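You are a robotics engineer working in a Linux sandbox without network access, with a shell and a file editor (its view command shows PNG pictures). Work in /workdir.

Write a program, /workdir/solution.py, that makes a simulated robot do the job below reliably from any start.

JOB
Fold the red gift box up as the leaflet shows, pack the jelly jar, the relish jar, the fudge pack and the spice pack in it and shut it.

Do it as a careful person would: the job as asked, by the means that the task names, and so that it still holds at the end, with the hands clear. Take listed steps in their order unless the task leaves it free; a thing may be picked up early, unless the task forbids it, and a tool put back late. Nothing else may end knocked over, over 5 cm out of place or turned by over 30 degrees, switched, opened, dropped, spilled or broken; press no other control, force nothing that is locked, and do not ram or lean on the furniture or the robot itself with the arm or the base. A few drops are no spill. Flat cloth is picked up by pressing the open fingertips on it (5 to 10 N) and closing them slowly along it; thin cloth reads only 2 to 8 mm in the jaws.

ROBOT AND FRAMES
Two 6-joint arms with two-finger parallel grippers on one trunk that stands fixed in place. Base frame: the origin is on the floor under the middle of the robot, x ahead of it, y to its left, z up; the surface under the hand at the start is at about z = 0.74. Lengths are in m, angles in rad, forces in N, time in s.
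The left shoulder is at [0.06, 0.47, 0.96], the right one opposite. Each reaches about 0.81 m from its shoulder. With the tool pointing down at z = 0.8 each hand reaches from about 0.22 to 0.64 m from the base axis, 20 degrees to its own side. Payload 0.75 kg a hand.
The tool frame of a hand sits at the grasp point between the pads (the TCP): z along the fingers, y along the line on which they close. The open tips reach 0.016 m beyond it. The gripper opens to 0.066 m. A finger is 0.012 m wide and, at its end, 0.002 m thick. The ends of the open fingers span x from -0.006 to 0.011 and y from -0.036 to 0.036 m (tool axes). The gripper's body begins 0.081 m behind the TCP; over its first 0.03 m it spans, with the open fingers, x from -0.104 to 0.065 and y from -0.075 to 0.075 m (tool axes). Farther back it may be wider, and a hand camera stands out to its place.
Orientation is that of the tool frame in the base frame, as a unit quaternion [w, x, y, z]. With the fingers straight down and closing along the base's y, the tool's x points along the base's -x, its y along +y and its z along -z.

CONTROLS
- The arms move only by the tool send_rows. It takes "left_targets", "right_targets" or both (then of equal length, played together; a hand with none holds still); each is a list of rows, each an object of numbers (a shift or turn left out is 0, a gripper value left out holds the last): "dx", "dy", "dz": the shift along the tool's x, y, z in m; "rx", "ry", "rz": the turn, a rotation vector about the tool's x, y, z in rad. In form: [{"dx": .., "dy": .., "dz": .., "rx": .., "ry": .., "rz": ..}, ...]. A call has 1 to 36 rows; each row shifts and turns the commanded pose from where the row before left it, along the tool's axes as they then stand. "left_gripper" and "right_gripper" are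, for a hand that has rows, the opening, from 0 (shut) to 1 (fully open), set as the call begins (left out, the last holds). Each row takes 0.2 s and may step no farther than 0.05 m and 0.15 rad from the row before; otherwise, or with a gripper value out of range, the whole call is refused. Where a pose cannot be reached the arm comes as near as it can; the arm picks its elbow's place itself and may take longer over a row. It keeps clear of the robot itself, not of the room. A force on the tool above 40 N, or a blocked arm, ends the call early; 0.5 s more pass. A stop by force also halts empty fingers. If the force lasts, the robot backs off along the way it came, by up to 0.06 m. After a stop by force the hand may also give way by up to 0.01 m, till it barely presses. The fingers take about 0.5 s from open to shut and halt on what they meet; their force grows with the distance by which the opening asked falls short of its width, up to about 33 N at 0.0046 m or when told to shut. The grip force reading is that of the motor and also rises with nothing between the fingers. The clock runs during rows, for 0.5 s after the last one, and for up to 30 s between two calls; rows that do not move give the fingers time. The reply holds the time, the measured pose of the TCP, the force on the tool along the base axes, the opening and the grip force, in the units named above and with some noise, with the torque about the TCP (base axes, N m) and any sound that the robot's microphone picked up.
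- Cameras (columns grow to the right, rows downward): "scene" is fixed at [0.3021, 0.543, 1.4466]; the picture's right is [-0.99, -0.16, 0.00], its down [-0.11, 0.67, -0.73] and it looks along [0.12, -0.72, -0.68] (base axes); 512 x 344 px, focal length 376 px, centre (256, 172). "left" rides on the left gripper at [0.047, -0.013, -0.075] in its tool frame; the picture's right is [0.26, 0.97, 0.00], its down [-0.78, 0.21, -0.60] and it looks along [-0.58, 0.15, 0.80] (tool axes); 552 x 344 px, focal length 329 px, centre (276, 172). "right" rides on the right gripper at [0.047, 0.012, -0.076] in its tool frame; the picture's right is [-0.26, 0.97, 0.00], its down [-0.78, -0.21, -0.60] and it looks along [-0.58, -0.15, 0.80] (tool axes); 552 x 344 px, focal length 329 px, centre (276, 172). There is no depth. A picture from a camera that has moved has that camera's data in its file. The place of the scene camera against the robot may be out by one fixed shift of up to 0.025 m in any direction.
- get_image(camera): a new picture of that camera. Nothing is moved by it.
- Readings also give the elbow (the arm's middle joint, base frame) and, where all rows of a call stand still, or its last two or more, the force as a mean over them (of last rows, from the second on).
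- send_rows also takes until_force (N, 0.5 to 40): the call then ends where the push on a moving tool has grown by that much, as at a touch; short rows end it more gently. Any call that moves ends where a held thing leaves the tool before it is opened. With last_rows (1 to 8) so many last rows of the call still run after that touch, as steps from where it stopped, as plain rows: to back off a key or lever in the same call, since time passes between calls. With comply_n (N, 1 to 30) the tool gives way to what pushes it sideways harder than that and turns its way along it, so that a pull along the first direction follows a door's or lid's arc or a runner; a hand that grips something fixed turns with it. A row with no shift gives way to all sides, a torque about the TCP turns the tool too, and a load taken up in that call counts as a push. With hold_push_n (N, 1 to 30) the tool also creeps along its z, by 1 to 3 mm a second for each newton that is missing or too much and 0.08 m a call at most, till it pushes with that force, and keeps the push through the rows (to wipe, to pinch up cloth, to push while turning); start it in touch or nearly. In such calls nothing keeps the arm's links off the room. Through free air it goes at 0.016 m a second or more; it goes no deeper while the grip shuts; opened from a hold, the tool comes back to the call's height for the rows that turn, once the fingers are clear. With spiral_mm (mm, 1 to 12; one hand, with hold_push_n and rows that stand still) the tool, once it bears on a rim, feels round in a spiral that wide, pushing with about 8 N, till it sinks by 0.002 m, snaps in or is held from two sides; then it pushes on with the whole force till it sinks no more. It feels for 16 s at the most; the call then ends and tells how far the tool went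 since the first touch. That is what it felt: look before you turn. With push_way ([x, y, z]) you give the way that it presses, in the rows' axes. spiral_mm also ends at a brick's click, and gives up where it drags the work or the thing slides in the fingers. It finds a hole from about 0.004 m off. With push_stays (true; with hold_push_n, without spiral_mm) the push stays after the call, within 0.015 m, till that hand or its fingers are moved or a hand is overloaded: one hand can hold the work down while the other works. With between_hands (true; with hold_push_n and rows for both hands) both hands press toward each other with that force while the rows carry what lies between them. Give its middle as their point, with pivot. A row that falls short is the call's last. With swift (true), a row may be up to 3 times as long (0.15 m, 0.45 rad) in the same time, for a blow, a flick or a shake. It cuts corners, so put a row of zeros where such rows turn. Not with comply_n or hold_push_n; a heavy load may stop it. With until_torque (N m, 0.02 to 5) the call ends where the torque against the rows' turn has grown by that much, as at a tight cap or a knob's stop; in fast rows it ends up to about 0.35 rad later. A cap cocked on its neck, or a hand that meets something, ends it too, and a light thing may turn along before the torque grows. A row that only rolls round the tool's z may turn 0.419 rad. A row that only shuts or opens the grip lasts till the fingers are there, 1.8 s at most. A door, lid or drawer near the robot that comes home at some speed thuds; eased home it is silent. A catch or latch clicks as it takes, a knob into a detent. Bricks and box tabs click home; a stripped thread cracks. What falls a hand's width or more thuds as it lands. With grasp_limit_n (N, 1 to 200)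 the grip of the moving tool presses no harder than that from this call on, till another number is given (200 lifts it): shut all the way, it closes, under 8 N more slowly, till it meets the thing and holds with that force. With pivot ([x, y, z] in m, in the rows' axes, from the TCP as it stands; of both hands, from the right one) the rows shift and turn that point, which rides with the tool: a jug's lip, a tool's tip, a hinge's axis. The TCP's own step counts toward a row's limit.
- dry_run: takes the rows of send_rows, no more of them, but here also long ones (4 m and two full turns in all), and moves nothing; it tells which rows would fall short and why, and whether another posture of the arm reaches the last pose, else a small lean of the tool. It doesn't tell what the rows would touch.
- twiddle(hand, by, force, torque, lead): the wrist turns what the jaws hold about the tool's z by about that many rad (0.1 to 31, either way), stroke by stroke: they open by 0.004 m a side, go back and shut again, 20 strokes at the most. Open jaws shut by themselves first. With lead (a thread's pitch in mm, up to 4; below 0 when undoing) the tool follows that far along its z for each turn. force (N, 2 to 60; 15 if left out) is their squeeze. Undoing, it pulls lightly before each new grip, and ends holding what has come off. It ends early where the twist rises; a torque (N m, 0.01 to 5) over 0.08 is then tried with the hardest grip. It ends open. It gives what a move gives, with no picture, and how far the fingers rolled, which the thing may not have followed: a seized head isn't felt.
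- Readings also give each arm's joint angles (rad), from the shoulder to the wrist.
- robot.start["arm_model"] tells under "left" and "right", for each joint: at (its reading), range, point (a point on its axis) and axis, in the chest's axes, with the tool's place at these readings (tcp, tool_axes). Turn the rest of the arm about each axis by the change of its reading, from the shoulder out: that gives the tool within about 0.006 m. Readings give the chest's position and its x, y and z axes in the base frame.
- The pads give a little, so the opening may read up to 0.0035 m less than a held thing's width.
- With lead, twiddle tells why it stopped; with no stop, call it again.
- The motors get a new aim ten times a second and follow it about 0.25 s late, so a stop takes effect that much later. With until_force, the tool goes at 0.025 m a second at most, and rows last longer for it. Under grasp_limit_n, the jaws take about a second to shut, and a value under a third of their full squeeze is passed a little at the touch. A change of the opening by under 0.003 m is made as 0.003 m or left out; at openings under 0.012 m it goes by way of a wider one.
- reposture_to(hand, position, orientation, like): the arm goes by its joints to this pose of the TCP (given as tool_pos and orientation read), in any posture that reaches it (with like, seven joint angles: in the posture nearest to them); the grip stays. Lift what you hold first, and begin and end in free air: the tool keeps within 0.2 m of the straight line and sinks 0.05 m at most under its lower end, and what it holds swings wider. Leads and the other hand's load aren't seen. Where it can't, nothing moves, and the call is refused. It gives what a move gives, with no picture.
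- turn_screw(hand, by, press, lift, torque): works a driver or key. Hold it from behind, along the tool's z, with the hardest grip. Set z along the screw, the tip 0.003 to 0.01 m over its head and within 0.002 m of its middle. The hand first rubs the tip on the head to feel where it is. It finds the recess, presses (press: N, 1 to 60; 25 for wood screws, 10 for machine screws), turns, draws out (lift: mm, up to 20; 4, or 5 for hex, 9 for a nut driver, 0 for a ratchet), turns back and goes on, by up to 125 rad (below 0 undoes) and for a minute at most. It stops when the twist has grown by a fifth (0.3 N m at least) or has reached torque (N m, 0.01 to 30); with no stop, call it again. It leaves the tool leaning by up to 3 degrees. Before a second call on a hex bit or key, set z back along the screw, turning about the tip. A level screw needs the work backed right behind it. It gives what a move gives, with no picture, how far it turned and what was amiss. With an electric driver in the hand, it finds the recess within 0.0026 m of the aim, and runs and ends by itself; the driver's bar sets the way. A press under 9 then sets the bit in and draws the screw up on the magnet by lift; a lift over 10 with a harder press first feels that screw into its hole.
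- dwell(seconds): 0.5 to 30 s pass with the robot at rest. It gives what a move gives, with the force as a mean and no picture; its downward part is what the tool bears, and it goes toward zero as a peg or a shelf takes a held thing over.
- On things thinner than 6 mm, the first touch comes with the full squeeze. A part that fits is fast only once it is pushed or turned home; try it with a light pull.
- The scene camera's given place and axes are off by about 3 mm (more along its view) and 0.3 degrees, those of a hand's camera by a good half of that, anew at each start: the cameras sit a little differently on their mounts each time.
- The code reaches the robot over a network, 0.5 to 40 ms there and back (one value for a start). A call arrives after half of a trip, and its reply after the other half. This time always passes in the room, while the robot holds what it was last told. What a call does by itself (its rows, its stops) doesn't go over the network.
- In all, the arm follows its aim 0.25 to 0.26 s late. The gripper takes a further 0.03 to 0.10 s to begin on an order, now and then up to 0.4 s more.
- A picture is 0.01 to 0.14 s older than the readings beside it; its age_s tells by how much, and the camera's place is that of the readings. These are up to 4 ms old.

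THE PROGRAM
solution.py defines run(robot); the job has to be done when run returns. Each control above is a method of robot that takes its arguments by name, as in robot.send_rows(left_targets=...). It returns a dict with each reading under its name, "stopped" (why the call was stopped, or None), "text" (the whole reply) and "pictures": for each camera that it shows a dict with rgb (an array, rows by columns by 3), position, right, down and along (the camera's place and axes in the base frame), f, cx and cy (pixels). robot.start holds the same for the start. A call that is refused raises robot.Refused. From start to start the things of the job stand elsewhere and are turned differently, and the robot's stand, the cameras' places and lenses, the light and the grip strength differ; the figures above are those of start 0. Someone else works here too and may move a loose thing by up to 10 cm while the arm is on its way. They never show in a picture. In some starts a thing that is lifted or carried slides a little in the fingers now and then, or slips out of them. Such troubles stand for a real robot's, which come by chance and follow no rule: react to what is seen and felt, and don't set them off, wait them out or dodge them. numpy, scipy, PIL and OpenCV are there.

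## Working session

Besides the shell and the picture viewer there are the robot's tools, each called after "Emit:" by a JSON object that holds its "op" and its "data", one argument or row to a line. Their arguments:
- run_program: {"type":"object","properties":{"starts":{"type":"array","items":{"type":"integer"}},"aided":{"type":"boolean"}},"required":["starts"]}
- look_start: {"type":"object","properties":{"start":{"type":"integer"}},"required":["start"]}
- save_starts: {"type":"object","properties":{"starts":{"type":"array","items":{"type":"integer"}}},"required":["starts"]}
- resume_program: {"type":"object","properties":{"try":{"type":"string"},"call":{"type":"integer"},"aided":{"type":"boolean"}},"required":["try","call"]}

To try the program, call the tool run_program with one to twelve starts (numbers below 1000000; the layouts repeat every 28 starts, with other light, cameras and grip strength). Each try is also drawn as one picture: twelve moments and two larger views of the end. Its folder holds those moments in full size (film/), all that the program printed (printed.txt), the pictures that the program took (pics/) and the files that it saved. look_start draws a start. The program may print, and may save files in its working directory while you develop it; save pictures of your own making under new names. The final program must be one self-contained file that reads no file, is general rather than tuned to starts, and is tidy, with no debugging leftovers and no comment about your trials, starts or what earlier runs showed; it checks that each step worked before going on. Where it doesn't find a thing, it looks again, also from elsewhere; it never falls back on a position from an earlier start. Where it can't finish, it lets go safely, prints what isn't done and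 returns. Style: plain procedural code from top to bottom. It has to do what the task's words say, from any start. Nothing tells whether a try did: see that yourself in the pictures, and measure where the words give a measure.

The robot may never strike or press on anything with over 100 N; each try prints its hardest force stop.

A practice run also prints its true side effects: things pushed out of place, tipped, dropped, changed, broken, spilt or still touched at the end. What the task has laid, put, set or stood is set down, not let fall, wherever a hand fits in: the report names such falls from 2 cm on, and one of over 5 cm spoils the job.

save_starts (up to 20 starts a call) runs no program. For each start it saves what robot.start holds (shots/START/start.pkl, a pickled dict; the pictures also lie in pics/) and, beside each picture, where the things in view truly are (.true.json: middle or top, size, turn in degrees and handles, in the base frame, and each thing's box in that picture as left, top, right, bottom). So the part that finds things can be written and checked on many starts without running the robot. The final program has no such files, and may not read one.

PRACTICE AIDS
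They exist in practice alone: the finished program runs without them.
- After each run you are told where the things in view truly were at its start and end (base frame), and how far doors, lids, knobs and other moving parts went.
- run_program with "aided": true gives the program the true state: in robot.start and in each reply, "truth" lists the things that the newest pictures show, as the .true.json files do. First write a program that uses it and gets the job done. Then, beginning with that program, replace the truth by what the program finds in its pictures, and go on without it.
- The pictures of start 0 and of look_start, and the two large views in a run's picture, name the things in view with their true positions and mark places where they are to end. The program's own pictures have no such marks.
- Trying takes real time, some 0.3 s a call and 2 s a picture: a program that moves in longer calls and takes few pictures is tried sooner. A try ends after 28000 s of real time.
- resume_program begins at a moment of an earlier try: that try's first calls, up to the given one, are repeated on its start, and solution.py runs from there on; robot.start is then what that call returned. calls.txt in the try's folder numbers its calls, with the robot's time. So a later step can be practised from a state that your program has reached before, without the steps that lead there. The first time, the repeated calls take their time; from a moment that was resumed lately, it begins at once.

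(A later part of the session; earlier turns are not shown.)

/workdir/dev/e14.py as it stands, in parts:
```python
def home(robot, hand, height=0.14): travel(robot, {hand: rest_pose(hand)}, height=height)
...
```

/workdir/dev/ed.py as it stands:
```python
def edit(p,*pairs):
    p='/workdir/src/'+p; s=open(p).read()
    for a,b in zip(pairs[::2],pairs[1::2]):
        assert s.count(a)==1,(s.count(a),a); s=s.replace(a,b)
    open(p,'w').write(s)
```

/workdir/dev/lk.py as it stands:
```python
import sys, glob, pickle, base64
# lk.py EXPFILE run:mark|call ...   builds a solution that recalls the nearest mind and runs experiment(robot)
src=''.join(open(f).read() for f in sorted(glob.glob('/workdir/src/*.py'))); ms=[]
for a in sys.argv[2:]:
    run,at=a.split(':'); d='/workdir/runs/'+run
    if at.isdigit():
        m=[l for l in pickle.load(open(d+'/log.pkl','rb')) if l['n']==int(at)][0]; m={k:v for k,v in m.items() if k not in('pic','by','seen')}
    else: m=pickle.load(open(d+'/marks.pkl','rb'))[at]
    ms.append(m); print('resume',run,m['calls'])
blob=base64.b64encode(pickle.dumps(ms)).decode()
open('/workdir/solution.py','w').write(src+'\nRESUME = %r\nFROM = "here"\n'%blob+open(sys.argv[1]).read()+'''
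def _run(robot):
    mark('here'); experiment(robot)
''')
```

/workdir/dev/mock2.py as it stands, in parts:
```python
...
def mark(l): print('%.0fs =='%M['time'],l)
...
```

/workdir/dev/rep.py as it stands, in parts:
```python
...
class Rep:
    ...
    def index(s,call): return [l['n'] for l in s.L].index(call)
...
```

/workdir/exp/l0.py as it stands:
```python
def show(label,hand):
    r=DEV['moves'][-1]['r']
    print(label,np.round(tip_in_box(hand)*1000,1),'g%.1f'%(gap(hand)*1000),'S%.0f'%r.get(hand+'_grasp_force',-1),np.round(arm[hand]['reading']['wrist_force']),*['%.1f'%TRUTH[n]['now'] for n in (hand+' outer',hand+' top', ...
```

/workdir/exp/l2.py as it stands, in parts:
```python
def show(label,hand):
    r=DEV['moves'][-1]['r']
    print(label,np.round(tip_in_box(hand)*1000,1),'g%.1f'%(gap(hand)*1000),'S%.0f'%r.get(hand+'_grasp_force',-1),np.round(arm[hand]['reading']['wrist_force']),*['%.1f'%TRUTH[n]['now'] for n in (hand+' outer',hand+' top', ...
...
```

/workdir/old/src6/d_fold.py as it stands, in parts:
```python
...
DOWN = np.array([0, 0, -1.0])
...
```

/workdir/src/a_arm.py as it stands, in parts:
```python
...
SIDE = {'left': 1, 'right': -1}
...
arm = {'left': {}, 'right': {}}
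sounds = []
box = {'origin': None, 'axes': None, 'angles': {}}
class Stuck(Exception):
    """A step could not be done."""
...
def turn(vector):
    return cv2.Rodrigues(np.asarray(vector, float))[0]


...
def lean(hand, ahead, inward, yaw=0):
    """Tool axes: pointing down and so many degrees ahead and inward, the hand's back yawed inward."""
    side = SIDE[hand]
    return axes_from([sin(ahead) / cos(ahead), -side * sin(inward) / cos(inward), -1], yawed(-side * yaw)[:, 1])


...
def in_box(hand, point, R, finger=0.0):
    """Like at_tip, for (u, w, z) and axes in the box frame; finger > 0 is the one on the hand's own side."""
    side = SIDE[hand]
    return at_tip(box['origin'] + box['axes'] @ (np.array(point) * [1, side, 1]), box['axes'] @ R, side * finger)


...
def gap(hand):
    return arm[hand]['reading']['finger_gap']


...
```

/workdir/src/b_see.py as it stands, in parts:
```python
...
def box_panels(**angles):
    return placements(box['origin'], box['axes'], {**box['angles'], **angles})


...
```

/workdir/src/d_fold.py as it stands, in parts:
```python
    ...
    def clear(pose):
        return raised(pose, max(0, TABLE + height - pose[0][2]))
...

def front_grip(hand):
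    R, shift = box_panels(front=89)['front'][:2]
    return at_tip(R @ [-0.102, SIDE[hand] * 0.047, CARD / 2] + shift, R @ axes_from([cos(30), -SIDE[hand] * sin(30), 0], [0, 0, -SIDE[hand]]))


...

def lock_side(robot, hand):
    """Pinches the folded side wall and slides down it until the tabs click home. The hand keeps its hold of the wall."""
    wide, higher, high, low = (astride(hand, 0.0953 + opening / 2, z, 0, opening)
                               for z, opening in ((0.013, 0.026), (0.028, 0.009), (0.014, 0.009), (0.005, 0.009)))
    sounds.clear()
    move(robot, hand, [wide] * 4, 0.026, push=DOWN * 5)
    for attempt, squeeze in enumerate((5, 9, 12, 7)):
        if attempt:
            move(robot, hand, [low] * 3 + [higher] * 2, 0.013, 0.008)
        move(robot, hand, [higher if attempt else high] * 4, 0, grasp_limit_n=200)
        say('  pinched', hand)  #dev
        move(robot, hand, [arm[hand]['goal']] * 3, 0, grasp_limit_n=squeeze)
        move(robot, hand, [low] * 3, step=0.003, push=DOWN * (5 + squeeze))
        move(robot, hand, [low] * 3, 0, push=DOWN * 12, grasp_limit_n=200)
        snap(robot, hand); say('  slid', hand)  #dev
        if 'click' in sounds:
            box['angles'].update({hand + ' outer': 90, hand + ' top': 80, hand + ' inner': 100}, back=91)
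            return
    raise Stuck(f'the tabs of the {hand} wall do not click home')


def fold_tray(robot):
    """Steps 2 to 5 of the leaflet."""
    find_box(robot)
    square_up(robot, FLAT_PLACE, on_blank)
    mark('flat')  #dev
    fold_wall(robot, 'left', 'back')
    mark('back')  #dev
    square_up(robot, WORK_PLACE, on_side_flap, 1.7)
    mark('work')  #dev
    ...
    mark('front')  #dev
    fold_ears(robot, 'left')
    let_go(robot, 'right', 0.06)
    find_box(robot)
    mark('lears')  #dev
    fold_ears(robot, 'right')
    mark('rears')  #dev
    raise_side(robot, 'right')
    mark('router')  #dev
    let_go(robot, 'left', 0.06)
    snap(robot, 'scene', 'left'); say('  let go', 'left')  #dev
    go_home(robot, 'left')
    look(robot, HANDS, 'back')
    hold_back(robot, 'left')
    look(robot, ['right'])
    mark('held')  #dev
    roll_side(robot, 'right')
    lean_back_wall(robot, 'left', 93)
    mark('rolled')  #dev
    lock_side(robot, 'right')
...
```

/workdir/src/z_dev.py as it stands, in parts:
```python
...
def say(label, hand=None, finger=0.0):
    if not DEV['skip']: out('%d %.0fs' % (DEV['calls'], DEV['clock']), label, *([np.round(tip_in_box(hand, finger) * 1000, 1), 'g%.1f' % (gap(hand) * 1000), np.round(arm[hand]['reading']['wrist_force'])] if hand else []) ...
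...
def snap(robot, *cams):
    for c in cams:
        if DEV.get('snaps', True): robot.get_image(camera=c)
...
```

Emit:
{"op": "resume_program", "data": {
  "try": "054_start13",
  "call": 262,
  "aided": true
}}

```text
start 13: the program ran to its end; ended at 498 s after 18 calls; force stops 0; side effects: gift box lid is still touched; gift box right side is still touched; gift box right inner is still touched; gift box front is still touched; picture: runs/061_start13/film.png
truly, at the start (base frame, m): red gift box middle [0.273, 0.051, 0.741], turned -96.0 degrees; jelly jar middle [0.529, 0.206, 0.76], turned 178.0 degrees; red gift box inside top [0.277, 0.051, 0.743], turned -96.0 degrees; relish jar middle [0.546, -0.205, 0.76], turned 164.0 degrees; fudge pack middle [0.491, 0.297, 0.75], turned 91.0 degrees; spice pack middle [0.362, -0.266, 0.75], turned 132.0 degrees; red gift box right back ear middle [0.355, -0.082, 0.741], turned to 0.0 degrees (shut 90.0, open 0.0); red gift box right inner wall middle [0.252, -0.15, 0.741], turned to 0.0 degrees (shut 90.0, open 0.0); red gift box right outer wall middle [0.26, -0.079, 0.741], turned to 0.0 degrees (shut 90.0, open 0.0); red gift box right lid wing middle [0.453, -0.08, 0.741], turned to 0.0 degrees (shut 90.0, open 0.0); red gift box left back ear middle [0.381, 0.164, 0.741], turned to 0.0 degrees (shut 90.0, open 0.0); red gift box back wall middle [0.37, 0.041, 0.741], turned to -0.0 degrees (shut 90.0, open 0.0); red gift box left wall top middle [0.291, 0.217, 0.741], turned to 0.0 degrees (shut 90.0, open 0.0); red gift box left outer wall middle [0.287, 0.181, 0.741], turned to 0.0 degrees (shut 90.0, open 0.0); red gift box left inner wall middle [0.294, 0.252, 0.741], turned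 to 0.0 degrees (shut 90.0, open 0.0); red gift box left lid wing middle [0.476, 0.142, 0.741], turned to 0.0 degrees (shut 90.0, open 0.0)
truly, at the end (base frame, m): red gift box middle [0.424, 0.002, 0.741], turned -86.0 degrees; jelly jar middle [0.602, 0.3, 0.76], turned -170.0 degrees; red gift box inside top [0.428, 0.003, 0.743], turned -86.0 degrees; relish jar middle [0.589, -0.296, 0.76], turned 112.0 degrees; fudge pack middle [0.508, 0.346, 0.75], turned 10.0 degrees; spice pack middle [0.578, -0.2, 0.75], turned 122.0 degrees; red gift box right front ear middle [0.392, -0.095, 0.775], turned to 89.6 degrees (shut 90.0, open 0.0); red gift box right outer wall middle [0.43, -0.096, 0.774], turned to 89.7 degrees (shut 90.0, open 0.0); red gift box right inner wall middle [0.43, -0.089, 0.776], turned to 100.1 degrees (shut 90.0, open 0.0); red gift box right wall top middle [0.43, -0.092, 0.807], turned to 80.2 degrees (shut 90.0, open 0.0); red gift box left lid wing middle [0.476, 0.117, 0.87], turned to 0.4 degrees (shut 90.0, open 0.0); red gift box left back ear middle [0.453, 0.099, 0.772], turned to 90.2 degrees (shut 90.0, open 0.0); red gift box lid middle [0.483, 0.006, 0.869], turned to 2.1 degrees (shut 90.0, open 0.0); red gift box back wall middle [0.487, 0.006, 0.774], turned to 91.2 degrees (shut 90.0, open 0.0); red gift box front wall middle [0.357, -0.002, 0.774], turned to 85.1 degrees (shut 90.0, open 0.0); red gift box left front ear middle [0.38, 0.095, 0.775], turned to 89.6 degrees (shut 90.0, open 0.0)
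truly, parts that move: red gift box right back ear turns from 90 (shut) to 0 (open) degrees: 0 at the start, 0 to 0 on the way, 0 at the end; red gift box right inner wall turns from 90 (shut) to 0 (open) degrees: 0 at the start, 0 to 111.1 on the way, 100.1 at the end; red gift box right outer wall turns from 90 (shut) to 0 (open) degrees: 0 at the start, 0 to 90.4 on the way, 89.7 at the end; red gift box right lid wing turns from 90 (shut) to 0 (open) degrees: 0 at the start, 0 to 0 on the way, 0 at the end; red gift box left back ear turns from 90 (shut) to 0 (open) degrees: 0 at the start, 0 to 90.3 on the way, 90.2 at the end; red gift box back wall turns from 90 (shut) to 0 (open) degrees: -0 at the start, -0 to 91.3 on the way, 91.2 at the end; red gift box left wall top turns from 90 (shut) to 0 (open) degrees: 0 at the start, 0 to 0 on the way, 0 at the end; red gift box left outer wall turns from 90 (shut) to 0 (open) degrees: 0 at the start, 0 to 0 on the way, 0 at the end
wide [-28.9  89.1  14.7] g26.7 S2 [4. 8. 5.] 89.0 87.0 78.5 84.3 91.2 [426.   4. 741.] 
back [-28.3  94.6  14.7] g9.3 S21 [ 8. 13. -3.] 90.0 68.9 111.1 84.3 91.3 [426.   4. 741.] 
full [-28.1  94.7  14.8] g9.3 S23 [-2.  0. 12.] 90.0 68.9 111.1 84.3 91.3 [426.   4. 741.] 
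t-4 [-27.7  94.7  14.6] g8.7 S22 [-2. -2. 13.] 90.0 69.7 110.3 84.3 91.3 [426.   4. 741.] 
t-1 [-27.8  95.   14.2] g8.4 S22 [-1. -1. 13.] 90.0 70.3 109.8 84.3 91.3 [426.   4. 741.] 
t2 [-27.9  95.2  14.2] g8.4 S22 [-4. -6. 12.] 90.1 71.6 108.5 84.3 91.2 [426.   4. 741.] 
t5 [-27.8  95.5  13.8] g9.0 S22 [-7. -6. 14.] 90.3 75.3 104.9 84.3 91.2 [426.   4. 741.] 
t8 [-27.7  95.9  13.6] g10.2 S22 [ -6. -10.  12.] 90.4 77.7 102.6 84.3 91.2 [426.   4. 741.] 
t10 [-27.9  96.8  13.5] g12.1 S22 [ -7. -11.  12.] 90.4 78.4 101.8 84.4 91.2 [426.   4. 741.] 
lim [-28.6  97.   13.9] g13.0 S4 [ 4.  5. -4.] 90.4 78.5 101.7 84.4 91.2 [425.   3. 742.] 
back [-31.2  95.5   9.5] g9.9 S4 [ 8. 12. -6.] 89.7 78.6 101.7 84.1 91.2 [424.   2. 742.] 
full [-30.9  95.7   9.6] g9.3 S22 [3. 7. 7.] 89.7 78.8 101.5 84.1 91.2 [424.   2. 741.] 
t-4 [-30.9  96.1   9.3] g8.7 S22 [-2. -3.  6.] 89.7 79.7 100.7 84.1 91.2 [424.   2. 741.] 
t-1 [-30.8  96.2   9.2] g8.4 S22 [-6. -7. 10.] 89.7 80.2 100.1 85.1 91.2 [424.   2. 741.] CLICK
```

```bash
cd /workdir; python3 - <<'E'
s=open('src/d_fold.py').read()
a=s.index('def lock_side'); b=s.index('def fold_tray')
s=s[:a]+'''def lock_side(robot, hand):
    """Pinches the folded side wall and rocks the hand, which works the inner wall down stroke by stroke until its tabs
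    click home. The hand keeps its hold of the wall."""
    def rocked(angle, z=0.024):
        return in_box(hand, (-0.026, 0.0953, z), turn([SIDE[hand] * np.radians(angle), 0, 0]) @ turn([0, np.radians(-14), 0]) @ lean(hand, 0, 0))
    sounds.clear()
    move(robot, hand, [rocked(-3, 0.021)] * 3, 0.026)
    for _ in range(8):
        move(robot, hand, [rocked(-7)] * 4, 0, grasp_limit_n=200)
        say('  pinched', hand)  #dev
        if gap(hand) > 0.012:
            move(robot, hand, [rocked(-3, 0.034)] * 3, 0.02)
            continue
        move(robot, hand, [rocked(angle) for angle in (-7, -7, -4, -1, 2, 4, 6, 8, 9, 9)], push=DOWN * 12)
        say('  slid', hand)  #dev
        move(robot, hand, [rocked(9)] * 2, 0, push=DOWN * 6, grasp_limit_n=4)
        move(robot, hand, [rocked(0 if 'click' in sounds else -7)] * 2, push=DOWN * 6)
        if 'click' in sounds:
            move(robot, hand, [rocked(0)] * 3, 0, push=DOWN * 12, grasp_limit_n=200)
            snap(robot, hand)  #dev
            box['angles'].update({hand + ' outer': 90, hand + ' top': 80, hand + ' inner': 100}, back=91)
            return
    raise Stuck(f'the tabs of the {hand} wall do not click home')


'''+s[b:]
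open('src/d_fold.py','w').write(s)
E
cat exp/l0.py - > exp/l2.py <<'E'
_move=move
def move(robot,hand,*a,**k):
    r=_move(robot,hand,*a,**k); show('',hand); return r
def experiment(robot):
    hand='left' if box['angles']['right top']>45 else 'right'
    snap(robot,'scene',hand)
    lock_side(robot,hand)
E
python3 dev/lk.py exp/l2.py 054_start7:349 054_start13:rolled 054_start15:rolled 054_start9:rolled 054_start18:rolled >/dev/null
```

```text
(no output)
```

Emit:
{"op": "resume_program", "data": {
  "try": "054_start15",
  "call": 267,
  "aided": true
}}

```text
start 15: the program ran to its end; ended at 482 s after 13 calls; force stops 1, the hardest at 40 N; side effects: gift relish broken; spilled 29 ml or g; gift box lid is still touched; gift box right side is still touched; gift box right inner is still touched; gift relish was dropped, not set down; picture: runs/062_start15/film.png
truly, at the start (base frame, m): red gift box middle [0.276, -0.062, 0.741], turned -83.0 degrees; jelly jar middle [0.531, 0.238, 0.76], turned -112.0 degrees; red gift box inside top [0.28, -0.062, 0.743], turned -83.0 degrees; relish jar middle [0.432, -0.245, 0.76], turned -175.0 degrees; fudge pack middle [0.586, 0.137, 0.75], turned 97.0 degrees; spice pack middle [0.404, -0.325, 0.75], turned -67.0 degrees; red gift box right inner wall middle [0.3, -0.263, 0.741], turned to 0.0 degrees (shut 90.0, open 0.0); red gift box right wall top middle [0.295, -0.228, 0.741], turned to 0.0 degrees (shut 90.0, open 0.0); red gift box right back ear middle [0.385, -0.174, 0.741], turned to 0.0 degrees (shut 90.0, open 0.0); red gift box right outer wall middle [0.291, -0.192, 0.741], turned to 0.0 degrees (shut 90.0, open 0.0); red gift box right lid wing middle [0.48, -0.151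, 0.741], turned to 0.0 degrees (shut 90.0, open 0.0); red gift box left back ear middle [0.357, 0.072, 0.741], turned to 0.0 degrees (shut 90.0, open 0.0); red gift box left wall top middle [0.257, 0.104, 0.741], turned to 0.0 degrees (shut 90.0, open 0.0); red gift box left inner wall middle [0.253, 0.139, 0.741], turned to 0.0 degrees (shut 90.0, open 0.0); red gift box left outer wall middle [0.261, 0.068, 0.741], turned to 0.0 degrees (shut 90.0, open 0.0); red gift box right front ear middle [0.196, -0.196, 0.741], turned to -0.0 degrees (shut 90.0, open 0.0)
truly, at the end (base frame, m): red gift box middle [0.433, 0.006, 0.741], turned -85.0 degrees; jelly jar middle [0.636, 0.262, 0.76], turned -137.0 degrees; red gift box inside top [0.437, 0.007, 0.743], turned -85.0 degrees; fudge pack middle [0.586, 0.137, 0.75], turned 97.0 degrees; spice pack middle [0.596, -0.336, 0.75], turned -30.0 degrees; red gift box right front ear middle [0.406, -0.092, 0.774], turned to 89.6 degrees (shut 90.0, open 0.0); red gift box right outer wall middle [0.442, -0.092, 0.774], turned to 89.7 degrees (shut 90.0, open 0.0); red gift box right inner wall middle [0.442, -0.085, 0.775], turned to 97.2 degrees (shut 90.0, open 0.0); red gift box right wall top middle [0.442, -0.088, 0.807], turned to 83.2 degrees (shut 90.0, open 0.0); red gift box left lid wing middle [0.483, 0.123, 0.87], turned to 0.1 degrees (shut 90.0, open 0.0); red gift box left back ear middle [0.459, 0.105, 0.772], turned to 87.7 degrees (shut 90.0, open 0.0); red gift box lid middle [0.493, 0.012, 0.869], turned to 1.7 degrees (shut 90.0, open 0.0); red gift box back wall middle [0.497, 0.012, 0.774], turned to 91.1 degrees (shut 90.0, open 0.0); red gift box front wall middle [0.369, 0.0, 0.774], turned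 to 87.9 degrees (shut 90.0, open 0.0); red gift box left front ear middle [0.388, 0.1, 0.774], turned to 84.1 degrees (shut 90.0, open 0.0); red gift box left outer wall middle [0.421, 0.137, 0.742], turned to 0.3 degrees (shut 90.0, open 0.0)
truly, parts that move: red gift box right inner wall turns from 90 (shut) to 0 (open) degrees: 0 at the start, -0.2 to 107.3 on the way, 97.2 at the end; red gift box right wall top turns from 90 (shut) to 0 (open) degrees: 0 at the start, -0.1 to 99 on the way, 83.2 at the end; red gift box right back ear turns from 90 (shut) to 0 (open) degrees: 0 at the start, -1.6 to 151.8 on the way, 89.7 at the end; red gift box right outer wall turns from 90 (shut) to 0 (open) degrees: 0 at the start, 0 to 90.4 on the way, 89.7 at the end; red gift box right lid wing turns from 90 (shut) to 0 (open) degrees: 0 at the start, 0 to 0.2 on the way, 0.1 at the end; red gift box left back ear turns from 90 (shut) to 0 (open) degrees: 0 at the start, -25.3 to 147.5 on the way, 87.7 at the end; red gift box left wall top turns from 90 (shut) to 0 (open) degrees: 0 at the start, 0 to 5.5 on the way, 0.3 at the end; red gift box left inner wall turns from 90 (shut) to 0 (open) degrees: 0 at the start, 0 to 1.2 on the way, 0.3 at the end
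 [-26.6  86.8  24.1] g25.4 S3 [10. 18. -2.] 90.0 98.5 61.6 86.0 91.2 [433.   6. 741.] 
 [-26.6  91.   25.8] g17.0 S26 [ 8. 13. -0.] 89.1 80.7 87.7 86.0 91.2 [433.   5. 741.] 
 [-28.   93.4  30.6] g20.5 S1 [-7. -7.  1.] 89.0 81.2 84.9 86.0 91.2 [432.   3. 742.] 
 [-24.9  93.9  30.9] g10.9 S26 [3. 5. 8.] 89.8 69.5 107.3 86.0 91.2 [434.   5. 741.] 
 [-24.8  95.5  28.9] g10.9 S26 [-14. -18.  23.] 90.4 80.0 100.3 86.0 91.2 [434.   6. 741.] CLICK
 [-24.7  95.7  25.4] g12.1 S5 [-5. -9.  2.] 90.4 80.8 99.5 86.7 91.1 [434.   6. 742.] CLICK
 [60.6 67.7 76.9] g1.9 S26 [-2. -1. 14.] 0.3 0.3 0.3 87.9 91.1 [434.   6. 741.] CLICK
 [-30.   94.3  16.4] g9.3 S4 [10. 16. -6.] 89.7 83.2 97.2 87.9 91.1 [434.   6. 742.] CLICK
 [-30.3  94.   16.1] g8.4 S26 [ 8. 10.  8.] 89.7 83.2 97.2 87.9 91.1 [433.   6. 741.] CLICK
```

Emit:
{"op": "resume_program", "data": {
  "try": "054_start7",
  "call": 349,
  "aided": true
}}

```text
start 7: the program ran to its end; ended at 609 s after 17 calls; force stops 0; side effects: gift box right side is still touched; gift box right inner is still touched; gift box left side is still touched; gift box left inner is still touched; gift box front is still touched; picture: runs/063_start7/film.png
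truly, at the start (base frame, m): red gift box middle [0.279, 0.069, 0.741], turned -111.0 degrees; jelly jar middle [0.488, 0.238, 0.76], turned -173.0 degrees; red gift box inside top [0.283, 0.067, 0.743], turned -111.0 degrees; relish jar middle [0.524, -0.275, 0.76], turned 70.0 degrees; fudge pack middle [0.499, 0.313, 0.75], turned 53.0 degrees; spice pack middle [0.31, -0.254, 0.75], turned 51.0 degrees; red gift box left outer wall middle [0.326, 0.191, 0.741], turned to 0.0 degrees (shut 90.0, open 0.0); red gift box left back ear middle [0.412, 0.15, 0.741], turned to 0.0 degrees (shut 90.0, open 0.0); red gift box left wall top middle [0.339, 0.225, 0.741], turned to 0.0 degrees (shut 90.0, open 0.0); red gift box left inner wall middle [0.351, 0.258, 0.741], turned to 0.0 degrees (shut 90.0, open 0.0); red gift box left front ear middle [0.234, 0.218, 0.741], turned to -0.0 degrees (shut 90.0, open 0.0); red gift box back wall middle [0.369, 0.034, 0.741], turned to -0.0 degrees (shut 90.0, open 0.0); red gift box left lid wing middle [0.499, 0.104, 0.741], turned to 0.0 degrees (shut 90.0, open 0.0); red gift box front wall middle [0.189, 0.103, 0.741], turned to 0.0 degrees (shut 90.0, open 0.0); red gift box lid middle [0.458, 0.0, 0.741], turned to -0.0 degrees (shut 90.0, open 0.0); red gift box right wall top middle [0.219, -0.087, 0.741], turned to 0.0 degrees (shut 90.0, open 0.0)
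truly, at the end (base frame, m): red gift box middle [0.415, 0.009, 0.742], turned -91.0 degrees; red gift box inside top [0.419, 0.009, 0.743], turned -91.0 degrees; relish jar middle [0.596, -0.27, 0.76], turned 68.0 degrees; spice pack middle [0.632, -0.204, 0.75], turned -23.0 degrees; red gift box left front ear middle [0.378, 0.105, 0.776], turned to 89.6 degrees (shut 90.0, open 0.0); red gift box right front ear middle [0.374, -0.086, 0.776], turned to 89.5 degrees (shut 90.0, open 0.0); red gift box right outer wall middle [0.413, -0.09, 0.774], turned to 89.7 degrees (shut 90.0, open 0.0); red gift box right inner wall middle [0.413, -0.083, 0.776], turned to 98.4 degrees (shut 90.0, open 0.0); red gift box left outer wall middle [0.417, 0.107, 0.774], turned to 89.7 degrees (shut 90.0, open 0.0); red gift box left inner wall middle [0.417, 0.101, 0.776], turned to 100.9 degrees (shut 90.0, open 0.0); red gift box left wall top middle [0.417, 0.104, 0.807], turned to 79.4 degrees (shut 90.0, open 0.0); red gift box right wall top middle [0.413, -0.086, 0.807], turned to 82.0 degrees (shut 90.0, open 0.0); red gift box front wall middle [0.348, 0.01, 0.773], turned to 83.9 degrees (shut 90.0, open 0.0); red gift box back wall middle [0.478, 0.007, 0.775], turned to 91.0 degrees (shut 90.0, open 0.0); red gift box left lid wing middle [0.478, 0.118, 0.87], turned to -0.8 degrees (shut 90.0, open 0.0); red gift box right lid wing middle [0.473, -0.104, 0.87], turned to 0.1 degrees (shut 90.0, open 0.0)
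truly, parts that move: red gift box left outer wall turns from 90 (shut) to 0 (open) degrees: 0 at the start, -0.9 to 90.5 on the way, 89.7 at the end; red gift box left back ear turns from 90 (shut) to 0 (open) degrees: 0 at the start, -24.4 to 151.2 on the way, 89.6 at the end; red gift box left wall top turns from 90 (shut) to 0 (open) degrees: 0 at the start, -7.4 to 82.2 on the way, 79.4 at the end; red gift box left inner wall turns from 90 (shut) to 0 (open) degrees: 0 at the start, -3.5 to 112.1 on the way, 100.9 at the end; red gift box left front ear turns from 90 (shut) to 0 (open) degrees: -0 at the start, -25.4 to 172 on the way, 89.6 at the end; red gift box back wall turns from 90 (shut) to 0 (open) degrees: -0 at the start, -0 to 138.8 on the way, 91 at the end; red gift box left lid wing turns from 90 (shut) to 0 (open) degrees: 0 at the start, -0.8 to 0.1 on the way, -0.8 at the end; red gift box front wall turns from 90 (shut) to 0 (open) degrees: 0 at the start, 0 to 147 on the way, 83.9 at the end
 [-29.8  90.2  18.9] g24.7 S1 [  9. -12.  -7.] 89.1 82.2 85.4 83.7 91.0 [417.   7. 742.] 
 [-29.9  93.3  19.8] g9.1 S33 [ 11. -15.  -3.] 90.0 67.8 112.1 83.7 91.0 [417.   8. 742.] 
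 [-28.8  94.9  18.6] g10.1 S32 [-8. 11. 10.] 90.4 77.4 102.9 83.7 91.0 [417.   8. 742.] 
 [-29.3  95.1  18.5] g11.4 S4 [ 2. -2. -1.] 90.4 77.4 102.9 83.7 91.0 [417.   8. 742.] 
 [-30.3  93.9   9. ] g8.3 S33 [ 3.  3. 16.] 89.7 81.3 99.1 83.8 91.0 [415.   9. 742.] 
 [-32.1  93.8  16.9] g10.4 S2 [  8. -12.   0.] 89.8 76.8 103.4 83.8 91.0 [415.   9. 742.] 
 [-32.2  93.7  17.1] g9.1 S33 [-2. -2. -6.] 89.7 77.2 103.1 83.8 91.0 [415.   9. 742.] 
 [-30.4  95.4  17.5] g10.1 S33 [-9. 12.  8.] 90.4 79.5 100.8 83.8 91.0 [416.   8. 742.] CLICK
 [-31.1  95.5  16.3] g11.7 S5 [-2.  2. -6.] 90.4 79.5 100.8 83.8 91.0 [415.   9. 742.] CLICK
 [-30.4  94.1   8.9] g8.3 S33 [ 3.  2. 17.] 89.7 82.0 98.4 83.9 91.0 [415.   8. 742.] CLICK
 [-30.8  94.5  15.7] g8.6 S12 [ 10. -15.  -2.] 89.7 79.4 100.9 83.9 91.0 [415.   8. 742.] CLICK
 [-31.3  94.6  15. ] g8.6 S11 [  6. -11.   8.] 89.7 79.4 100.9 83.9 91.0 [415.   9. 742.] CLICK
```

```bash
cd /workdir; python3 - <<'E'
s=open('src/d_fold.py').read()
a=s.index("    sounds.clear()\n    move(robot, hand, [rocked(-3"); b=s.index("            snap(robot, hand)  #dev\n            box['angles'].update({hand + ' outer': 90")
s=s[:a]+'''    sounds.clear()
    move(robot, hand, [rocked(2, 0.02)] * 3, 0.026)
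    for _ in range(8):
        move(robot, hand, [rocked(-7)] * 4, 0, grasp_limit_n=200)
        say('  pinched', hand)  #dev
        if gap(hand) > 0.012:
            move(robot, hand, [rocked(3, 0.024)] * 3, 0.022)
            continue
        move(robot, hand, [rocked(angle) for angle in (-7, -7, -4, -1, 2, 4, 6, 8, 9, 9)], push=DOWN * 12)
        say('  slid', hand)  #dev
        move(robot, hand, [rocked(5)] + [rocked(0 if 'click' in sounds else -6)] * 2, 0.0125, push=DOWN * 2)
        if 'click' in sounds:
            move(robot, hand, [rocked(0, 0.018)] * 2)
            move(robot, hand, [rocked(0, 0.018)] * 5, 0, push=[DOWN * force for force in (0, 0, 0, 6, 12)])
'''+s[b:]
open('src/d_fold.py','w').write(s)
E
python3 dev/lk.py exp/l2.py 054_start7:349 054_start13:rolled 054_start15:rolled 054_start9:rolled 054_start18:rolled >/dev/null
```

```text
(no output)
```

Emit:
{"op": "resume_program", "data": {
  "try": "054_start15",
  "call": 267,
  "aided": true
}}

```text
start 15: the program ran to its end; ended at 482 s after 11 calls; force stops 1, the hardest at 40 N; side effects: gift relish broken; spilled 29 ml or g; gift box lid is still touched; gift box right side is still touched; gift box right inner is still touched; gift relish was dropped, not set down; picture: runs/064_start15/film.png
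truly, at the start (base frame, m): red gift box middle [0.276, -0.062, 0.741], turned -83.0 degrees; jelly jar middle [0.531, 0.238, 0.76], turned -112.0 degrees; red gift box inside top [0.28, -0.062, 0.743], turned -83.0 degrees; relish jar middle [0.432, -0.245, 0.76], turned -175.0 degrees; fudge pack middle [0.586, 0.137, 0.75], turned 97.0 degrees; spice pack middle [0.404, -0.325, 0.75], turned -67.0 degrees; red gift box right inner wall middle [0.3, -0.263, 0.741], turned to 0.0 degrees (shut 90.0, open 0.0); red gift box right wall top middle [0.295, -0.228, 0.741], turned to 0.0 degrees (shut 90.0, open 0.0); red gift box right back ear middle [0.385, -0.174, 0.741], turned to 0.0 degrees (shut 90.0, open 0.0); red gift box right outer wall middle [0.291, -0.192, 0.741], turned to 0.0 degrees (shut 90.0, open 0.0); red gift box right lid wing middle [0.48, -0.151, 0.741], turned to 0.0 degrees (shut 90.0, open 0.0); red gift box left back ear middle [0.357, 0.072, 0.741], turned to 0.0 degrees (shut 90.0, open 0.0); red gift box left wall top middle [0.257, 0.104, 0.741], turned to 0.0 degrees (shut 90.0, open 0.0); red gift box left inner wall middle [0.253, 0.139, 0.741], turned to 0.0 degrees (shut 90.0, open 0.0); red gift box left outer wall middle [0.261, 0.068, 0.741], turned to 0.0 degrees (shut 90.0, open 0.0); red gift box right front ear middle [0.196, -0.196, 0.741], turned to -0.0 degrees (shut 90.0, open 0.0)
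truly, at the end (base frame, m): red gift box middle [0.433, 0.006, 0.741], turned -84.0 degrees; jelly jar middle [0.636, 0.262, 0.76], turned -137.0 degrees; red gift box inside top [0.437, 0.006, 0.743], turned -84.0 degrees; fudge pack middle [0.586, 0.137, 0.75], turned 97.0 degrees; spice pack middle [0.596, -0.336, 0.75], turned -30.0 degrees; red gift box right front ear middle [0.406, -0.093, 0.774], turned to 89.6 degrees (shut 90.0, open 0.0); red gift box right outer wall middle [0.443, -0.092, 0.774], turned to 90.0 degrees (shut 90.0, open 0.0); red gift box right inner wall middle [0.442, -0.086, 0.775], turned to 98.1 degrees (shut 90.0, open 0.0); red gift box right wall top middle [0.443, -0.089, 0.807], turned to 82.3 degrees (shut 90.0, open 0.0); red gift box left lid wing middle [0.482, 0.122, 0.87], turned to 0.1 degrees (shut 90.0, open 0.0); red gift box left back ear middle [0.458, 0.105, 0.772], turned to 87.6 degrees (shut 90.0, open 0.0); red gift box lid middle [0.493, 0.011, 0.869], turned to 2.1 degrees (shut 90.0, open 0.0); red gift box back wall middle [0.496, 0.012, 0.774], turned to 90.7 degrees (shut 90.0, open 0.0); red gift box front wall middle [0.368, -0.001, 0.774], turned to 88.0 degrees (shut 90.0, open 0.0); red gift box left front ear middle [0.387, 0.099, 0.774], turned to 84.0 degrees (shut 90.0, open 0.0); red gift box left outer wall middle [0.42, 0.136, 0.742], turned to 0.3 degrees (shut 90.0, open 0.0)
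truly, parts that move: red gift box right inner wall turns from 90 (shut) to 0 (open) degrees: 0 at the start, -0.2 to 112.2 on the way, 98.1 at the end; red gift box right wall top turns from 90 (shut) to 0 (open) degrees: 0 at the start, -0.1 to 99 on the way, 82.3 at the end; red gift box right back ear turns from 90 (shut) to 0 (open) degrees: 0 at the start, -1.6 to 151.8 on the way, 89.7 at the end; red gift box right outer wall turns from 90 (shut) to 0 (open) degrees: 0 at the start, 0 to 90.4 on the way, 90 at the end; red gift box right lid wing turns from 90 (shut) to 0 (open) degrees: 0 at the start, 0 to 0.2 on the way, 0.1 at the end; red gift box left back ear turns from 90 (shut) to 0 (open) degrees: 0 at the start, -25.3 to 147.5 on the way, 87.6 at the end; red gift box left wall top turns from 90 (shut) to 0 (open) degrees: 0 at the start, 0 to 5.5 on the way, 0.3 at the end; red gift box left inner wall turns from 90 (shut) to 0 (open) degrees: 0 at the start, 0 to 1.2 on the way, 0.3 at the end
 [-26.4  86.   24.8] g25.4 S3 [2. 6. 8.] 90.1 98.6 61.3 86.0 91.2 [434.   6. 741.] 
 [-25.6  91.7  26.7] g13.9 S24 [ 5.  7. -3.] 89.4 73.3 99.5 86.0 91.2 [434.   6. 741.] 
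 [-26.7  94.5  21.3] g22.0 S0 [ -8. -11.   4.] 89.4 73.0 99.8 86.0 91.2 [434.   6. 741.] 
 [-26.2  94.4  20.9] g9.0 S26 [12. 14. -6.] 90.0 67.8 112.2 86.0 91.3 [434.   6. 741.] 
 [-26.4  95.7  19.3] g11.5 S26 [ -8. -12.  12.] 90.4 79.8 100.5 86.0 91.2 [434.   6. 741.] CLICK
 [-26.3  95.   17.8] g12.7 S0 [ 8. 12. -7.] 89.6 81.6 97.7 87.9 91.0 [433.   4. 742.] CLICK
 [-24.1  94.8  17.4] g13.0 S0 [0. 0. 1.] 89.6 81.6 97.7 88.0 91.0 [433.   4. 742.] CLICK
 [-24.4  94.6  16.9] g8.4 S26 [ 1.  2. 17.] 90.0 82.3 98.1 88.0 90.7 [433.   6. 741.] CLICK
```

Emit:
{"op": "resume_program", "data": {
  "try": "054_start7",
  "call": 349,
  "aided": true
}}

```text
start 7: the program ran to its end; ended at 615 s after 18 calls; force stops 0; side effects: gift box right side is still touched; gift box right inner is still touched; gift box left side is still touched; gift box left inner is still touched; gift box front is still touched; picture: runs/065_start7/film.png
truly, at the start (base frame, m): red gift box middle [0.279, 0.069, 0.741], turned -111.0 degrees; jelly jar middle [0.488, 0.238, 0.76], turned -173.0 degrees; red gift box inside top [0.283, 0.067, 0.743], turned -111.0 degrees; relish jar middle [0.524, -0.275, 0.76], turned 70.0 degrees; fudge pack middle [0.499, 0.313, 0.75], turned 53.0 degrees; spice pack middle [0.31, -0.254, 0.75], turned 51.0 degrees; red gift box left outer wall middle [0.326, 0.191, 0.741], turned to 0.0 degrees (shut 90.0, open 0.0); red gift box left back ear middle [0.412, 0.15, 0.741], turned to 0.0 degrees (shut 90.0, open 0.0); red gift box left wall top middle [0.339, 0.225, 0.741], turned to 0.0 degrees (shut 90.0, open 0.0); red gift box left inner wall middle [0.351, 0.258, 0.741], turned to 0.0 degrees (shut 90.0, open 0.0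); red gift box left front ear middle [0.234, 0.218, 0.741], turned to -0.0 degrees (shut 90.0, open 0.0); red gift box back wall middle [0.369, 0.034, 0.741], turned to -0.0 degrees (shut 90.0, open 0.0); red gift box left lid wing middle [0.499, 0.104, 0.741], turned to 0.0 degrees (shut 90.0, open 0.0); red gift box front wall middle [0.189, 0.103, 0.741], turned to 0.0 degrees (shut 90.0, open 0.0); red gift box lid middle [0.458, 0.0, 0.741], turned to -0.0 degrees (shut 90.0, open 0.0); red gift box right wall top middle [0.219, -0.087, 0.741], turned to 0.0 degrees (shut 90.0, open 0.0)
truly, at the end (base frame, m): red gift box middle [0.415, 0.008, 0.742], turned -91.0 degrees; red gift box inside top [0.419, 0.008, 0.743], turned -91.0 degrees; relish jar middle [0.596, -0.27, 0.76], turned 68.0 degrees; spice pack middle [0.632, -0.204, 0.75], turned -23.0 degrees; red gift box left front ear middle [0.379, 0.104, 0.776], turned to 89.6 degrees (shut 90.0, open 0.0); red gift box right front ear middle [0.374, -0.086, 0.776], turned to 89.5 degrees (shut 90.0, open 0.0); red gift box left inner wall middle [0.418, 0.1, 0.776], turned to 102.8 degrees (shut 90.0, open 0.0); red gift box left outer wall middle [0.418, 0.107, 0.774], turned to 89.9 degrees (shut 90.0, open 0.0); red gift box right outer wall middle [0.413, -0.09, 0.774], turned to 89.7 degrees (shut 90.0, open 0.0); red gift box right inner wall middle [0.413, -0.084, 0.776], turned to 98.9 degrees (shut 90.0, open 0.0); red gift box left wall top middle [0.418, 0.103, 0.807], turned to 77.5 degrees (shut 90.0, open 0.0); red gift box right wall top middle [0.413, -0.087, 0.807], turned to 81.5 degrees (shut 90.0, open 0.0); red gift box front wall middle [0.348, 0.01, 0.773], turned to 83.9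 degrees (shut 90.0, open 0.0); red gift box left lid wing middle [0.479, 0.118, 0.87], turned to -0.8 degrees (shut 90.0, open 0.0); red gift box back wall middle [0.479, 0.007, 0.774], turned to 91.0 degrees (shut 90.0, open 0.0); red gift box right lid wing middle [0.473, -0.104, 0.87], turned to 0.1 degrees (shut 90.0, open 0.0)
truly, parts that move: red gift box left outer wall turns from 90 (shut) to 0 (open) degrees: 0 at the start, 0 to 90.4 on the way, 89.9 at the end; red gift box left back ear turns from 90 (shut) to 0 (open) degrees: 0 at the start, 0 to 0 on the way, 0 at the end; red gift box left wall top turns from 90 (shut) to 0 (open) degrees: 0 at the start, 0 to 82.1 on the way, 77.5 at the end; red gift box left inner wall turns from 90 (shut) to 0 (open) degrees: 0 at the start, 0 to 113.5 on the way, 102.8 at the end; red gift box left front ear turns from 90 (shut) to 0 (open) degrees: -0 at the start, -0 to 90.1 on the way, 89.6 at the end; red gift box back wall turns from 90 (shut) to 0 (open) degrees: -0 at the start, -0 to 91 on the way, 91 at the end; red gift box left lid wing turns from 90 (shut) to 0 (open) degrees: 0 at the start, -0.8 to 0 on the way, -0.8 at the end; red gift box front wall turns from 90 (shut) to 0 (open) degrees: 0 at the start, 0 to 83.9 on the way, 83.9 at the end
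 [-27.9  90.5  21.3] g25.0 S2 [ 0. -2.  5.] 89.1 82.1 85.5 83.7 91.0 [417.   7. 742.] 
 [-29.1  92.6  20.4] g9.1 S33 [ 11. -16.  -8.] 90.1 66.4 113.5 83.7 91.0 [416.   8. 742.] 
 [-29.1  94.1  19.7] g9.9 S33 [-8. 11. 10.] 90.4 76.5 103.8 83.7 91.0 [416.   8. 742.] 
 [-30.4  93.9  18.7] g12.5 S1 [ 10. -13.  -7.] 89.8 73.4 105.7 83.7 91.0 [416.   8. 742.] 
 [-30.8  93.7  18.5] g9.1 S33 [  8. -12.  -4.] 89.8 73.6 106.5 83.7 91.0 [416.   8. 742.] 
 [-30.   94.7  17.8] g9.9 S34 [-8. 11.  9.] 90.4 78.6 101.7 83.7 91.0 [416.   8. 742.] 
 [-29.9  94.1  19.2] g12.2 S0 [ 10. -13.  -7.] 89.8 73.9 105.2 83.8 91.0 [416.   9. 742.] 
 [-30.   93.8  19.3] g9.4 S33 [ 10. -15.  -3.] 89.8 74.3 105.9 83.8 91.0 [416.   9. 742.] 
 [-28.6  95.3  18.6] g10.1 S33 [-7. 10.  9.] 90.4 79.4 101.0 83.8 91.0 [416.   8. 742.] 
 [-29.9  94.3  18.9] g12.5 S1 [  9. -13.  -8.] 89.8 74.4 104.8 83.8 91.0 [415.   9. 742.] 
 [-30.3  93.9  18.7] g9.1 S33 [  9. -12.  -4.] 89.8 74.2 106.0 83.8 91.0 [415.   9. 742.] 
 [-29.   95.2  18.5] g10.4 S33 [-9. 14. 11.] 90.4 79.5 100.8 83.8 91.0 [416.   8. 742.] CLICK
 [-24.3  94.3  21.4] g12.5 S0 [ 7. -8. -6.] 89.7 77.0 102.2 83.8 91.0 [415.   9. 742.] CLICK
 [-22.4  93.3  21.2] g12.5 S0 [ 2. -3.  1.] 89.7 77.0 102.2 83.8 91.0 [415.   9. 742.] CLICK
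 [-22.1  94.7  20.4] g8.3 S32 [ 7. -7. 18.] 89.9 77.5 102.8 83.9 91.0 [415.   8. 742.] CLICK
```

```bash
cd /workdir; python3 - <<'E'
s=open('src/d_fold.py').read()
a=s.index("    sounds.clear()\n    move(robot, hand, [rocked(2"); b=s.index("def fold_tray")
s=s[:a]+'''    sounds.clear()
    move(robot, hand, [rocked(2, 0.02)] * 3, 0.026)
    for stroke in range(12):
        move(robot, hand, [rocked(-7)] * 4, 0, push=arm[hand]['push'], grasp_limit_n=200)
        say('  pinched', hand)  #dev
        if gap(hand) > 0.012:
            move(robot, hand, [rocked(3)] * 3, 0.022)
            continue
        move(robot, hand, [rocked(angle) for angle in (-7, -7, -4, -1, 2, 4, 6, 7, 8, 8, 8, 8)], push=DOWN * 15)
        say('  slid', hand)  #dev
        if 'click' in sounds:
            break
        if stroke % 3 < 2:
            move(robot, hand, [rocked(angle) for angle in (6, 6, 6, 2, -2, -5)], 0, push=DOWN * 7, grasp_limit_n=8)
        else:
            move(robot, hand, [rocked(angle) for angle in (5, -6, -6)], 0.0125)
    if 'click' not in sounds:
        raise Stuck(f'the tabs of the {hand} wall do not click home')
    move(robot, hand, [rocked(5), rocked(0), rocked(0, 0.02)], 0.0125)
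    move(robot, hand, [rocked(0, 0.02)] * 5, 0, push=[DOWN * force for force in (0, 0, 0, 6, 12)], grasp_limit_n=200)
    box['angles'].update({hand + ' outer': 90, hand + ' top': 80, hand + ' inner': 100}, back=91)


'''+s[b:]
open('src/d_fold.py','w').write(s)
exec(open('/workdir/dev/ed.py').read())
edit('d_fold.py','''def front_grip(hand):
    R, shift = box_panels(front=89)''','''def front_grip(hand, angle=89):
    R, shift = box_panels(front=angle)''',
'''    mark('router')  #dev
''','''    mark('router')  #dev
    move(robot, 'left', [front_grip('left', 95)] * 12, push=DOWN * 9)
    box['angles']['front'] = 88
''')
E
python3 dev/lk.py exp/l2.py 054_start7:349 054_start13:rolled 054_start15:rolled 054_start9:rolled 054_start18:rolled >/dev/null
```

```text
(no output)
```

Emit:
{"op": "resume_program", "data": {
  "try": "054_start7",
  "call": 349,
  "aided": true
}}

```text
start 7: the program ran to its end; ended at 663 s after 39 calls; force stops 0; side effects: gift box right side is still touched; gift box right inner is still touched; gift box left inner is still touched; gift box front is still touched; picture: runs/066_start7/film.png
truly, at the start (base frame, m): red gift box middle [0.279, 0.069, 0.741], turned -111.0 degrees; jelly jar middle [0.488, 0.238, 0.76], turned -173.0 degrees; red gift box inside top [0.283, 0.067, 0.743], turned -111.0 degrees; relish jar middle [0.524, -0.275, 0.76], turned 70.0 degrees; fudge pack middle [0.499, 0.313, 0.75], turned 53.0 degrees; spice pack middle [0.31, -0.254, 0.75], turned 51.0 degrees; red gift box left outer wall middle [0.326, 0.191, 0.741], turned to 0.0 degrees (shut 90.0, open 0.0); red gift box left back ear middle [0.412, 0.15, 0.741], turned to 0.0 degrees (shut 90.0, open 0.0); red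 gift box left wall top middle [0.339, 0.225, 0.741], turned to 0.0 degrees (shut 90.0, open 0.0); red gift box left inner wall middle [0.351, 0.258, 0.741], turned to 0.0 degrees (shut 90.0, open 0.0); red gift box left front ear middle [0.234, 0.218, 0.741], turned to -0.0 degrees (shut 90.0, open 0.0); red gift box back wall middle [0.369, 0.034, 0.741], turned to -0.0 degrees (shut 90.0, open 0.0); red gift box left lid wing middle [0.499, 0.104, 0.741], turned to 0.0 degrees (shut 90.0, open 0.0); red gift box front wall middle [0.189, 0.103, 0.741], turned to 0.0 degrees (shut 90.0, open 0.0); red gift box lid middle [0.458, 0.0, 0.741], turned to -0.0 degrees (shut 90.0, open 0.0); red gift box right wall top middle [0.219, -0.087, 0.741], turned to 0.0 degrees (shut 90.0, open 0.0)
truly, at the end (base frame, m): red gift box middle [0.411, 0.011, 0.742], turned -90.0 degrees; jelly jar middle [0.595, 0.312, 0.76], turned -161.0 degrees; red gift box inside top [0.415, 0.011, 0.743], turned -90.0 degrees; relish jar middle [0.596, -0.27, 0.76], turned 68.0 degrees; fudge pack middle [0.498, 0.352, 0.75], turned 10.0 degrees; spice pack middle [0.632, -0.204, 0.75], turned -23.0 degrees; red gift box right front ear middle [0.372, -0.084, 0.776], turned to 89.5 degrees (shut 90.0, open 0.0); red gift box left front ear middle [0.372, 0.106, 0.776], turned to 89.7 degrees (shut 90.0, open 0.0); red gift box left outer wall middle [0.411, 0.109, 0.775], turned to 89.8 degrees (shut 90.0, open 0.0); red gift box left inner wall middle [0.411, 0.102, 0.777], turned to 105.0 degrees (shut 90.0, open 0.0); red gift box right outer wall middle [0.41, -0.087, 0.774], turned to 89.7 degrees (shut 90.0, open 0.0); red gift box right inner wall middle [0.41, -0.081, 0.775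], turned to 98.4 degrees (shut 90.0, open 0.0); red gift box left wall top middle [0.411, 0.106, 0.808], turned to 74.2 degrees (shut 90.0, open 0.0); red gift box right wall top middle [0.41, -0.084, 0.807], turned to 82.0 degrees (shut 90.0, open 0.0); red gift box front wall middle [0.343, 0.011, 0.774], turned to 83.8 degrees (shut 90.0, open 0.0); red gift box left lid wing middle [0.474, 0.122, 0.87], turned to -0.7 degrees (shut 90.0, open 0.0)
truly, parts that move: red gift box left outer wall turns from 90 (shut) to 0 (open) degrees: 0 at the start, 0 to 90.4 on the way, 89.8 at the end; red gift box left back ear turns from 90 (shut) to 0 (open) degrees: 0 at the start, 0 to 0 on the way, 0 at the end; red gift box left wall top turns from 90 (shut) to 0 (open) degrees: 0 at the start, 0 to 82.2 on the way, 74.2 at the end; red gift box left inner wall turns from 90 (shut) to 0 (open) degrees: 0 at the start, 0 to 113.3 on the way, 105 at the end; red gift box left front ear turns from 90 (shut) to 0 (open) degrees: -0 at the start, -0 to 90.1 on the way, 89.7 at the end; red gift box back wall turns from 90 (shut) to 0 (open) degrees: -0 at the start, -0 to 91 on the way, 90.9 at the end; red gift box left lid wing turns from 90 (shut) to 0 (open) degrees: 0 at the start, -0.8 to 0 on the way, -0.7 at the end; red gift box front wall turns from 90 (shut) to 0 (open) degrees: 0 at the start, 0 to 83.8 on the way, 83.8 at the end
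 104.5 83.8 91.0 [414.   9. 742.] 
 [-29.3  95.3  16.5] g9.6 S33 [-8. 11. 12.] 90.4 79.0 101.3 83.8 91.0 [414.   9. 741.] 
 [-30.4  94.8  15.3] g9.6 S7 [ 11. -13.  -1.] 89.8 75.9 104.3 83.8 91.0 [413.  10. 742.] 
 [-30.8  94.7  15.5] g9.1 S33 [ 12. -15.   0.] 89.8 74.9 105.4 83.8 91.0 [413.  10. 742.] 
 [-30.4  96.   14.7] g9.6 S33 [-5.  9. 10.] 90.4 78.8 101.5 83.8 91.0 [413.  10. 742.] 
 [-27.5  94.6  18.8] g12.5 S0 [ 10. -12.  -8.] 89.8 74.4 104.8 83.8 91.0 [413.  10. 742.] 
 [-28.   94.3  18.9] g9.4 S33 [ 11. -15.  -1.] 89.8 74.2 106.0 83.8 91.0 [413.  10. 742.] 
 [-27.7  95.9  18.1] g9.4 S33 [-5.  8. 14.] 90.4 78.9 101.4 83.8 91.0 [413.  10. 741.] 
 [-28.8  95.   16.7] g9.6 S8 [ 12. -14.   1.] 89.8 76.9 103.4 83.8 91.0 [413.  10. 742.] 
 [-29.1  94.9  16.8] g9.4 S33 [ 13. -17.   1.] 89.7 75.8 104.5 83.8 91.0 [413.  10. 742.] 
 [-29.3  96.1  16. ] g9.4 S33 [-7.  9. 11.] 90.4 79.0 101.3 83.8 91.0 [412.  10. 741.] 
 [-29.9  95.3  14.8] g9.6 S6 [ 12. -16.  -2.] 89.8 75.9 104.3 83.8 91.0 [412.  10. 742.] 
 [-31.3  95.7  14.9] g9.4 S33 [ 13. -18.  -1.] 89.8 74.4 105.8 83.8 91.0 [411.  11. 742.] 
 [-30.5  96.7  14.2] g9.6 S33 [-6.  9. 10.] 90.4 78.4 101.9 83.8 91.0 [411.  11. 742.] 
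 [-28.7  95.4  18.4] g12.5 S0 [ 10. -12.  -6.] 89.8 73.7 105.4 83.8 91.0 [412.  10. 742.] 
 [-29.   95.4  18. ] g9.1 S33 [ 11. -15.  -3.] 89.8 73.9 106.3 83.8 91.0 [412.  11. 742.] 
 [-28.3  96.4  17.2] g9.6 S32 [-6. 11. 15.] 90.4 79.3 101.0 83.8 91.0 [412.  11. 742.] 
 [-29.   95.6  15.5] g9.6 S7 [ 11. -14.   1.] 89.8 77.5 102.7 83.8 91.0 [411.  11. 742.] 
 [-29.7  95.5  15.6] g9.4 S33 [ 14. -19.  -1.] 89.7 76.1 104.2 83.8 91.0 [411.  11. 742.] 
 [-29.8  97.1  15. ] g9.4 S33 [-6.  9. 11.] 90.4 79.1 101.2 83.8 91.0 [411.  11. 742.] 
 [-30.1  95.9  14. ] g9.6 S7 [ 11. -14.   0.] 89.8 76.5 103.7 83.8 91.0 [411.  11. 742.] 
 [-30.4  95.8  14. ] g9.4 S33 [ 12. -16.  -2.] 89.8 75.3 104.9 83.8 91.0 [410.  11. 742.] 
 [-30.3  97.2  13.4] g9.6 S33 [-8. 11. 10.] 90.4 78.7 101.6 83.8 91.0 [410.  11. 742.] 
 [-28.1  96.   19.6] g12.5 S0 [  9. -11.  -7.] 89.8 74.2 105.0 83.8 90.9 [411.  11. 742.] 
14, in <lambda>
    globals()[name] = lambda *a, **k: collections.defaultdict(lambda: 90) if DEV['skip'] else f(*a, **k)
                                                                                              ~^^^^^^^^^
  File "solution.py", line 1267, in lock_side
    raise Stuck(f'the tabs of the {hand} wall do not click home')
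<run_path>.Stuck: the tabs of the left wall do not click home
```

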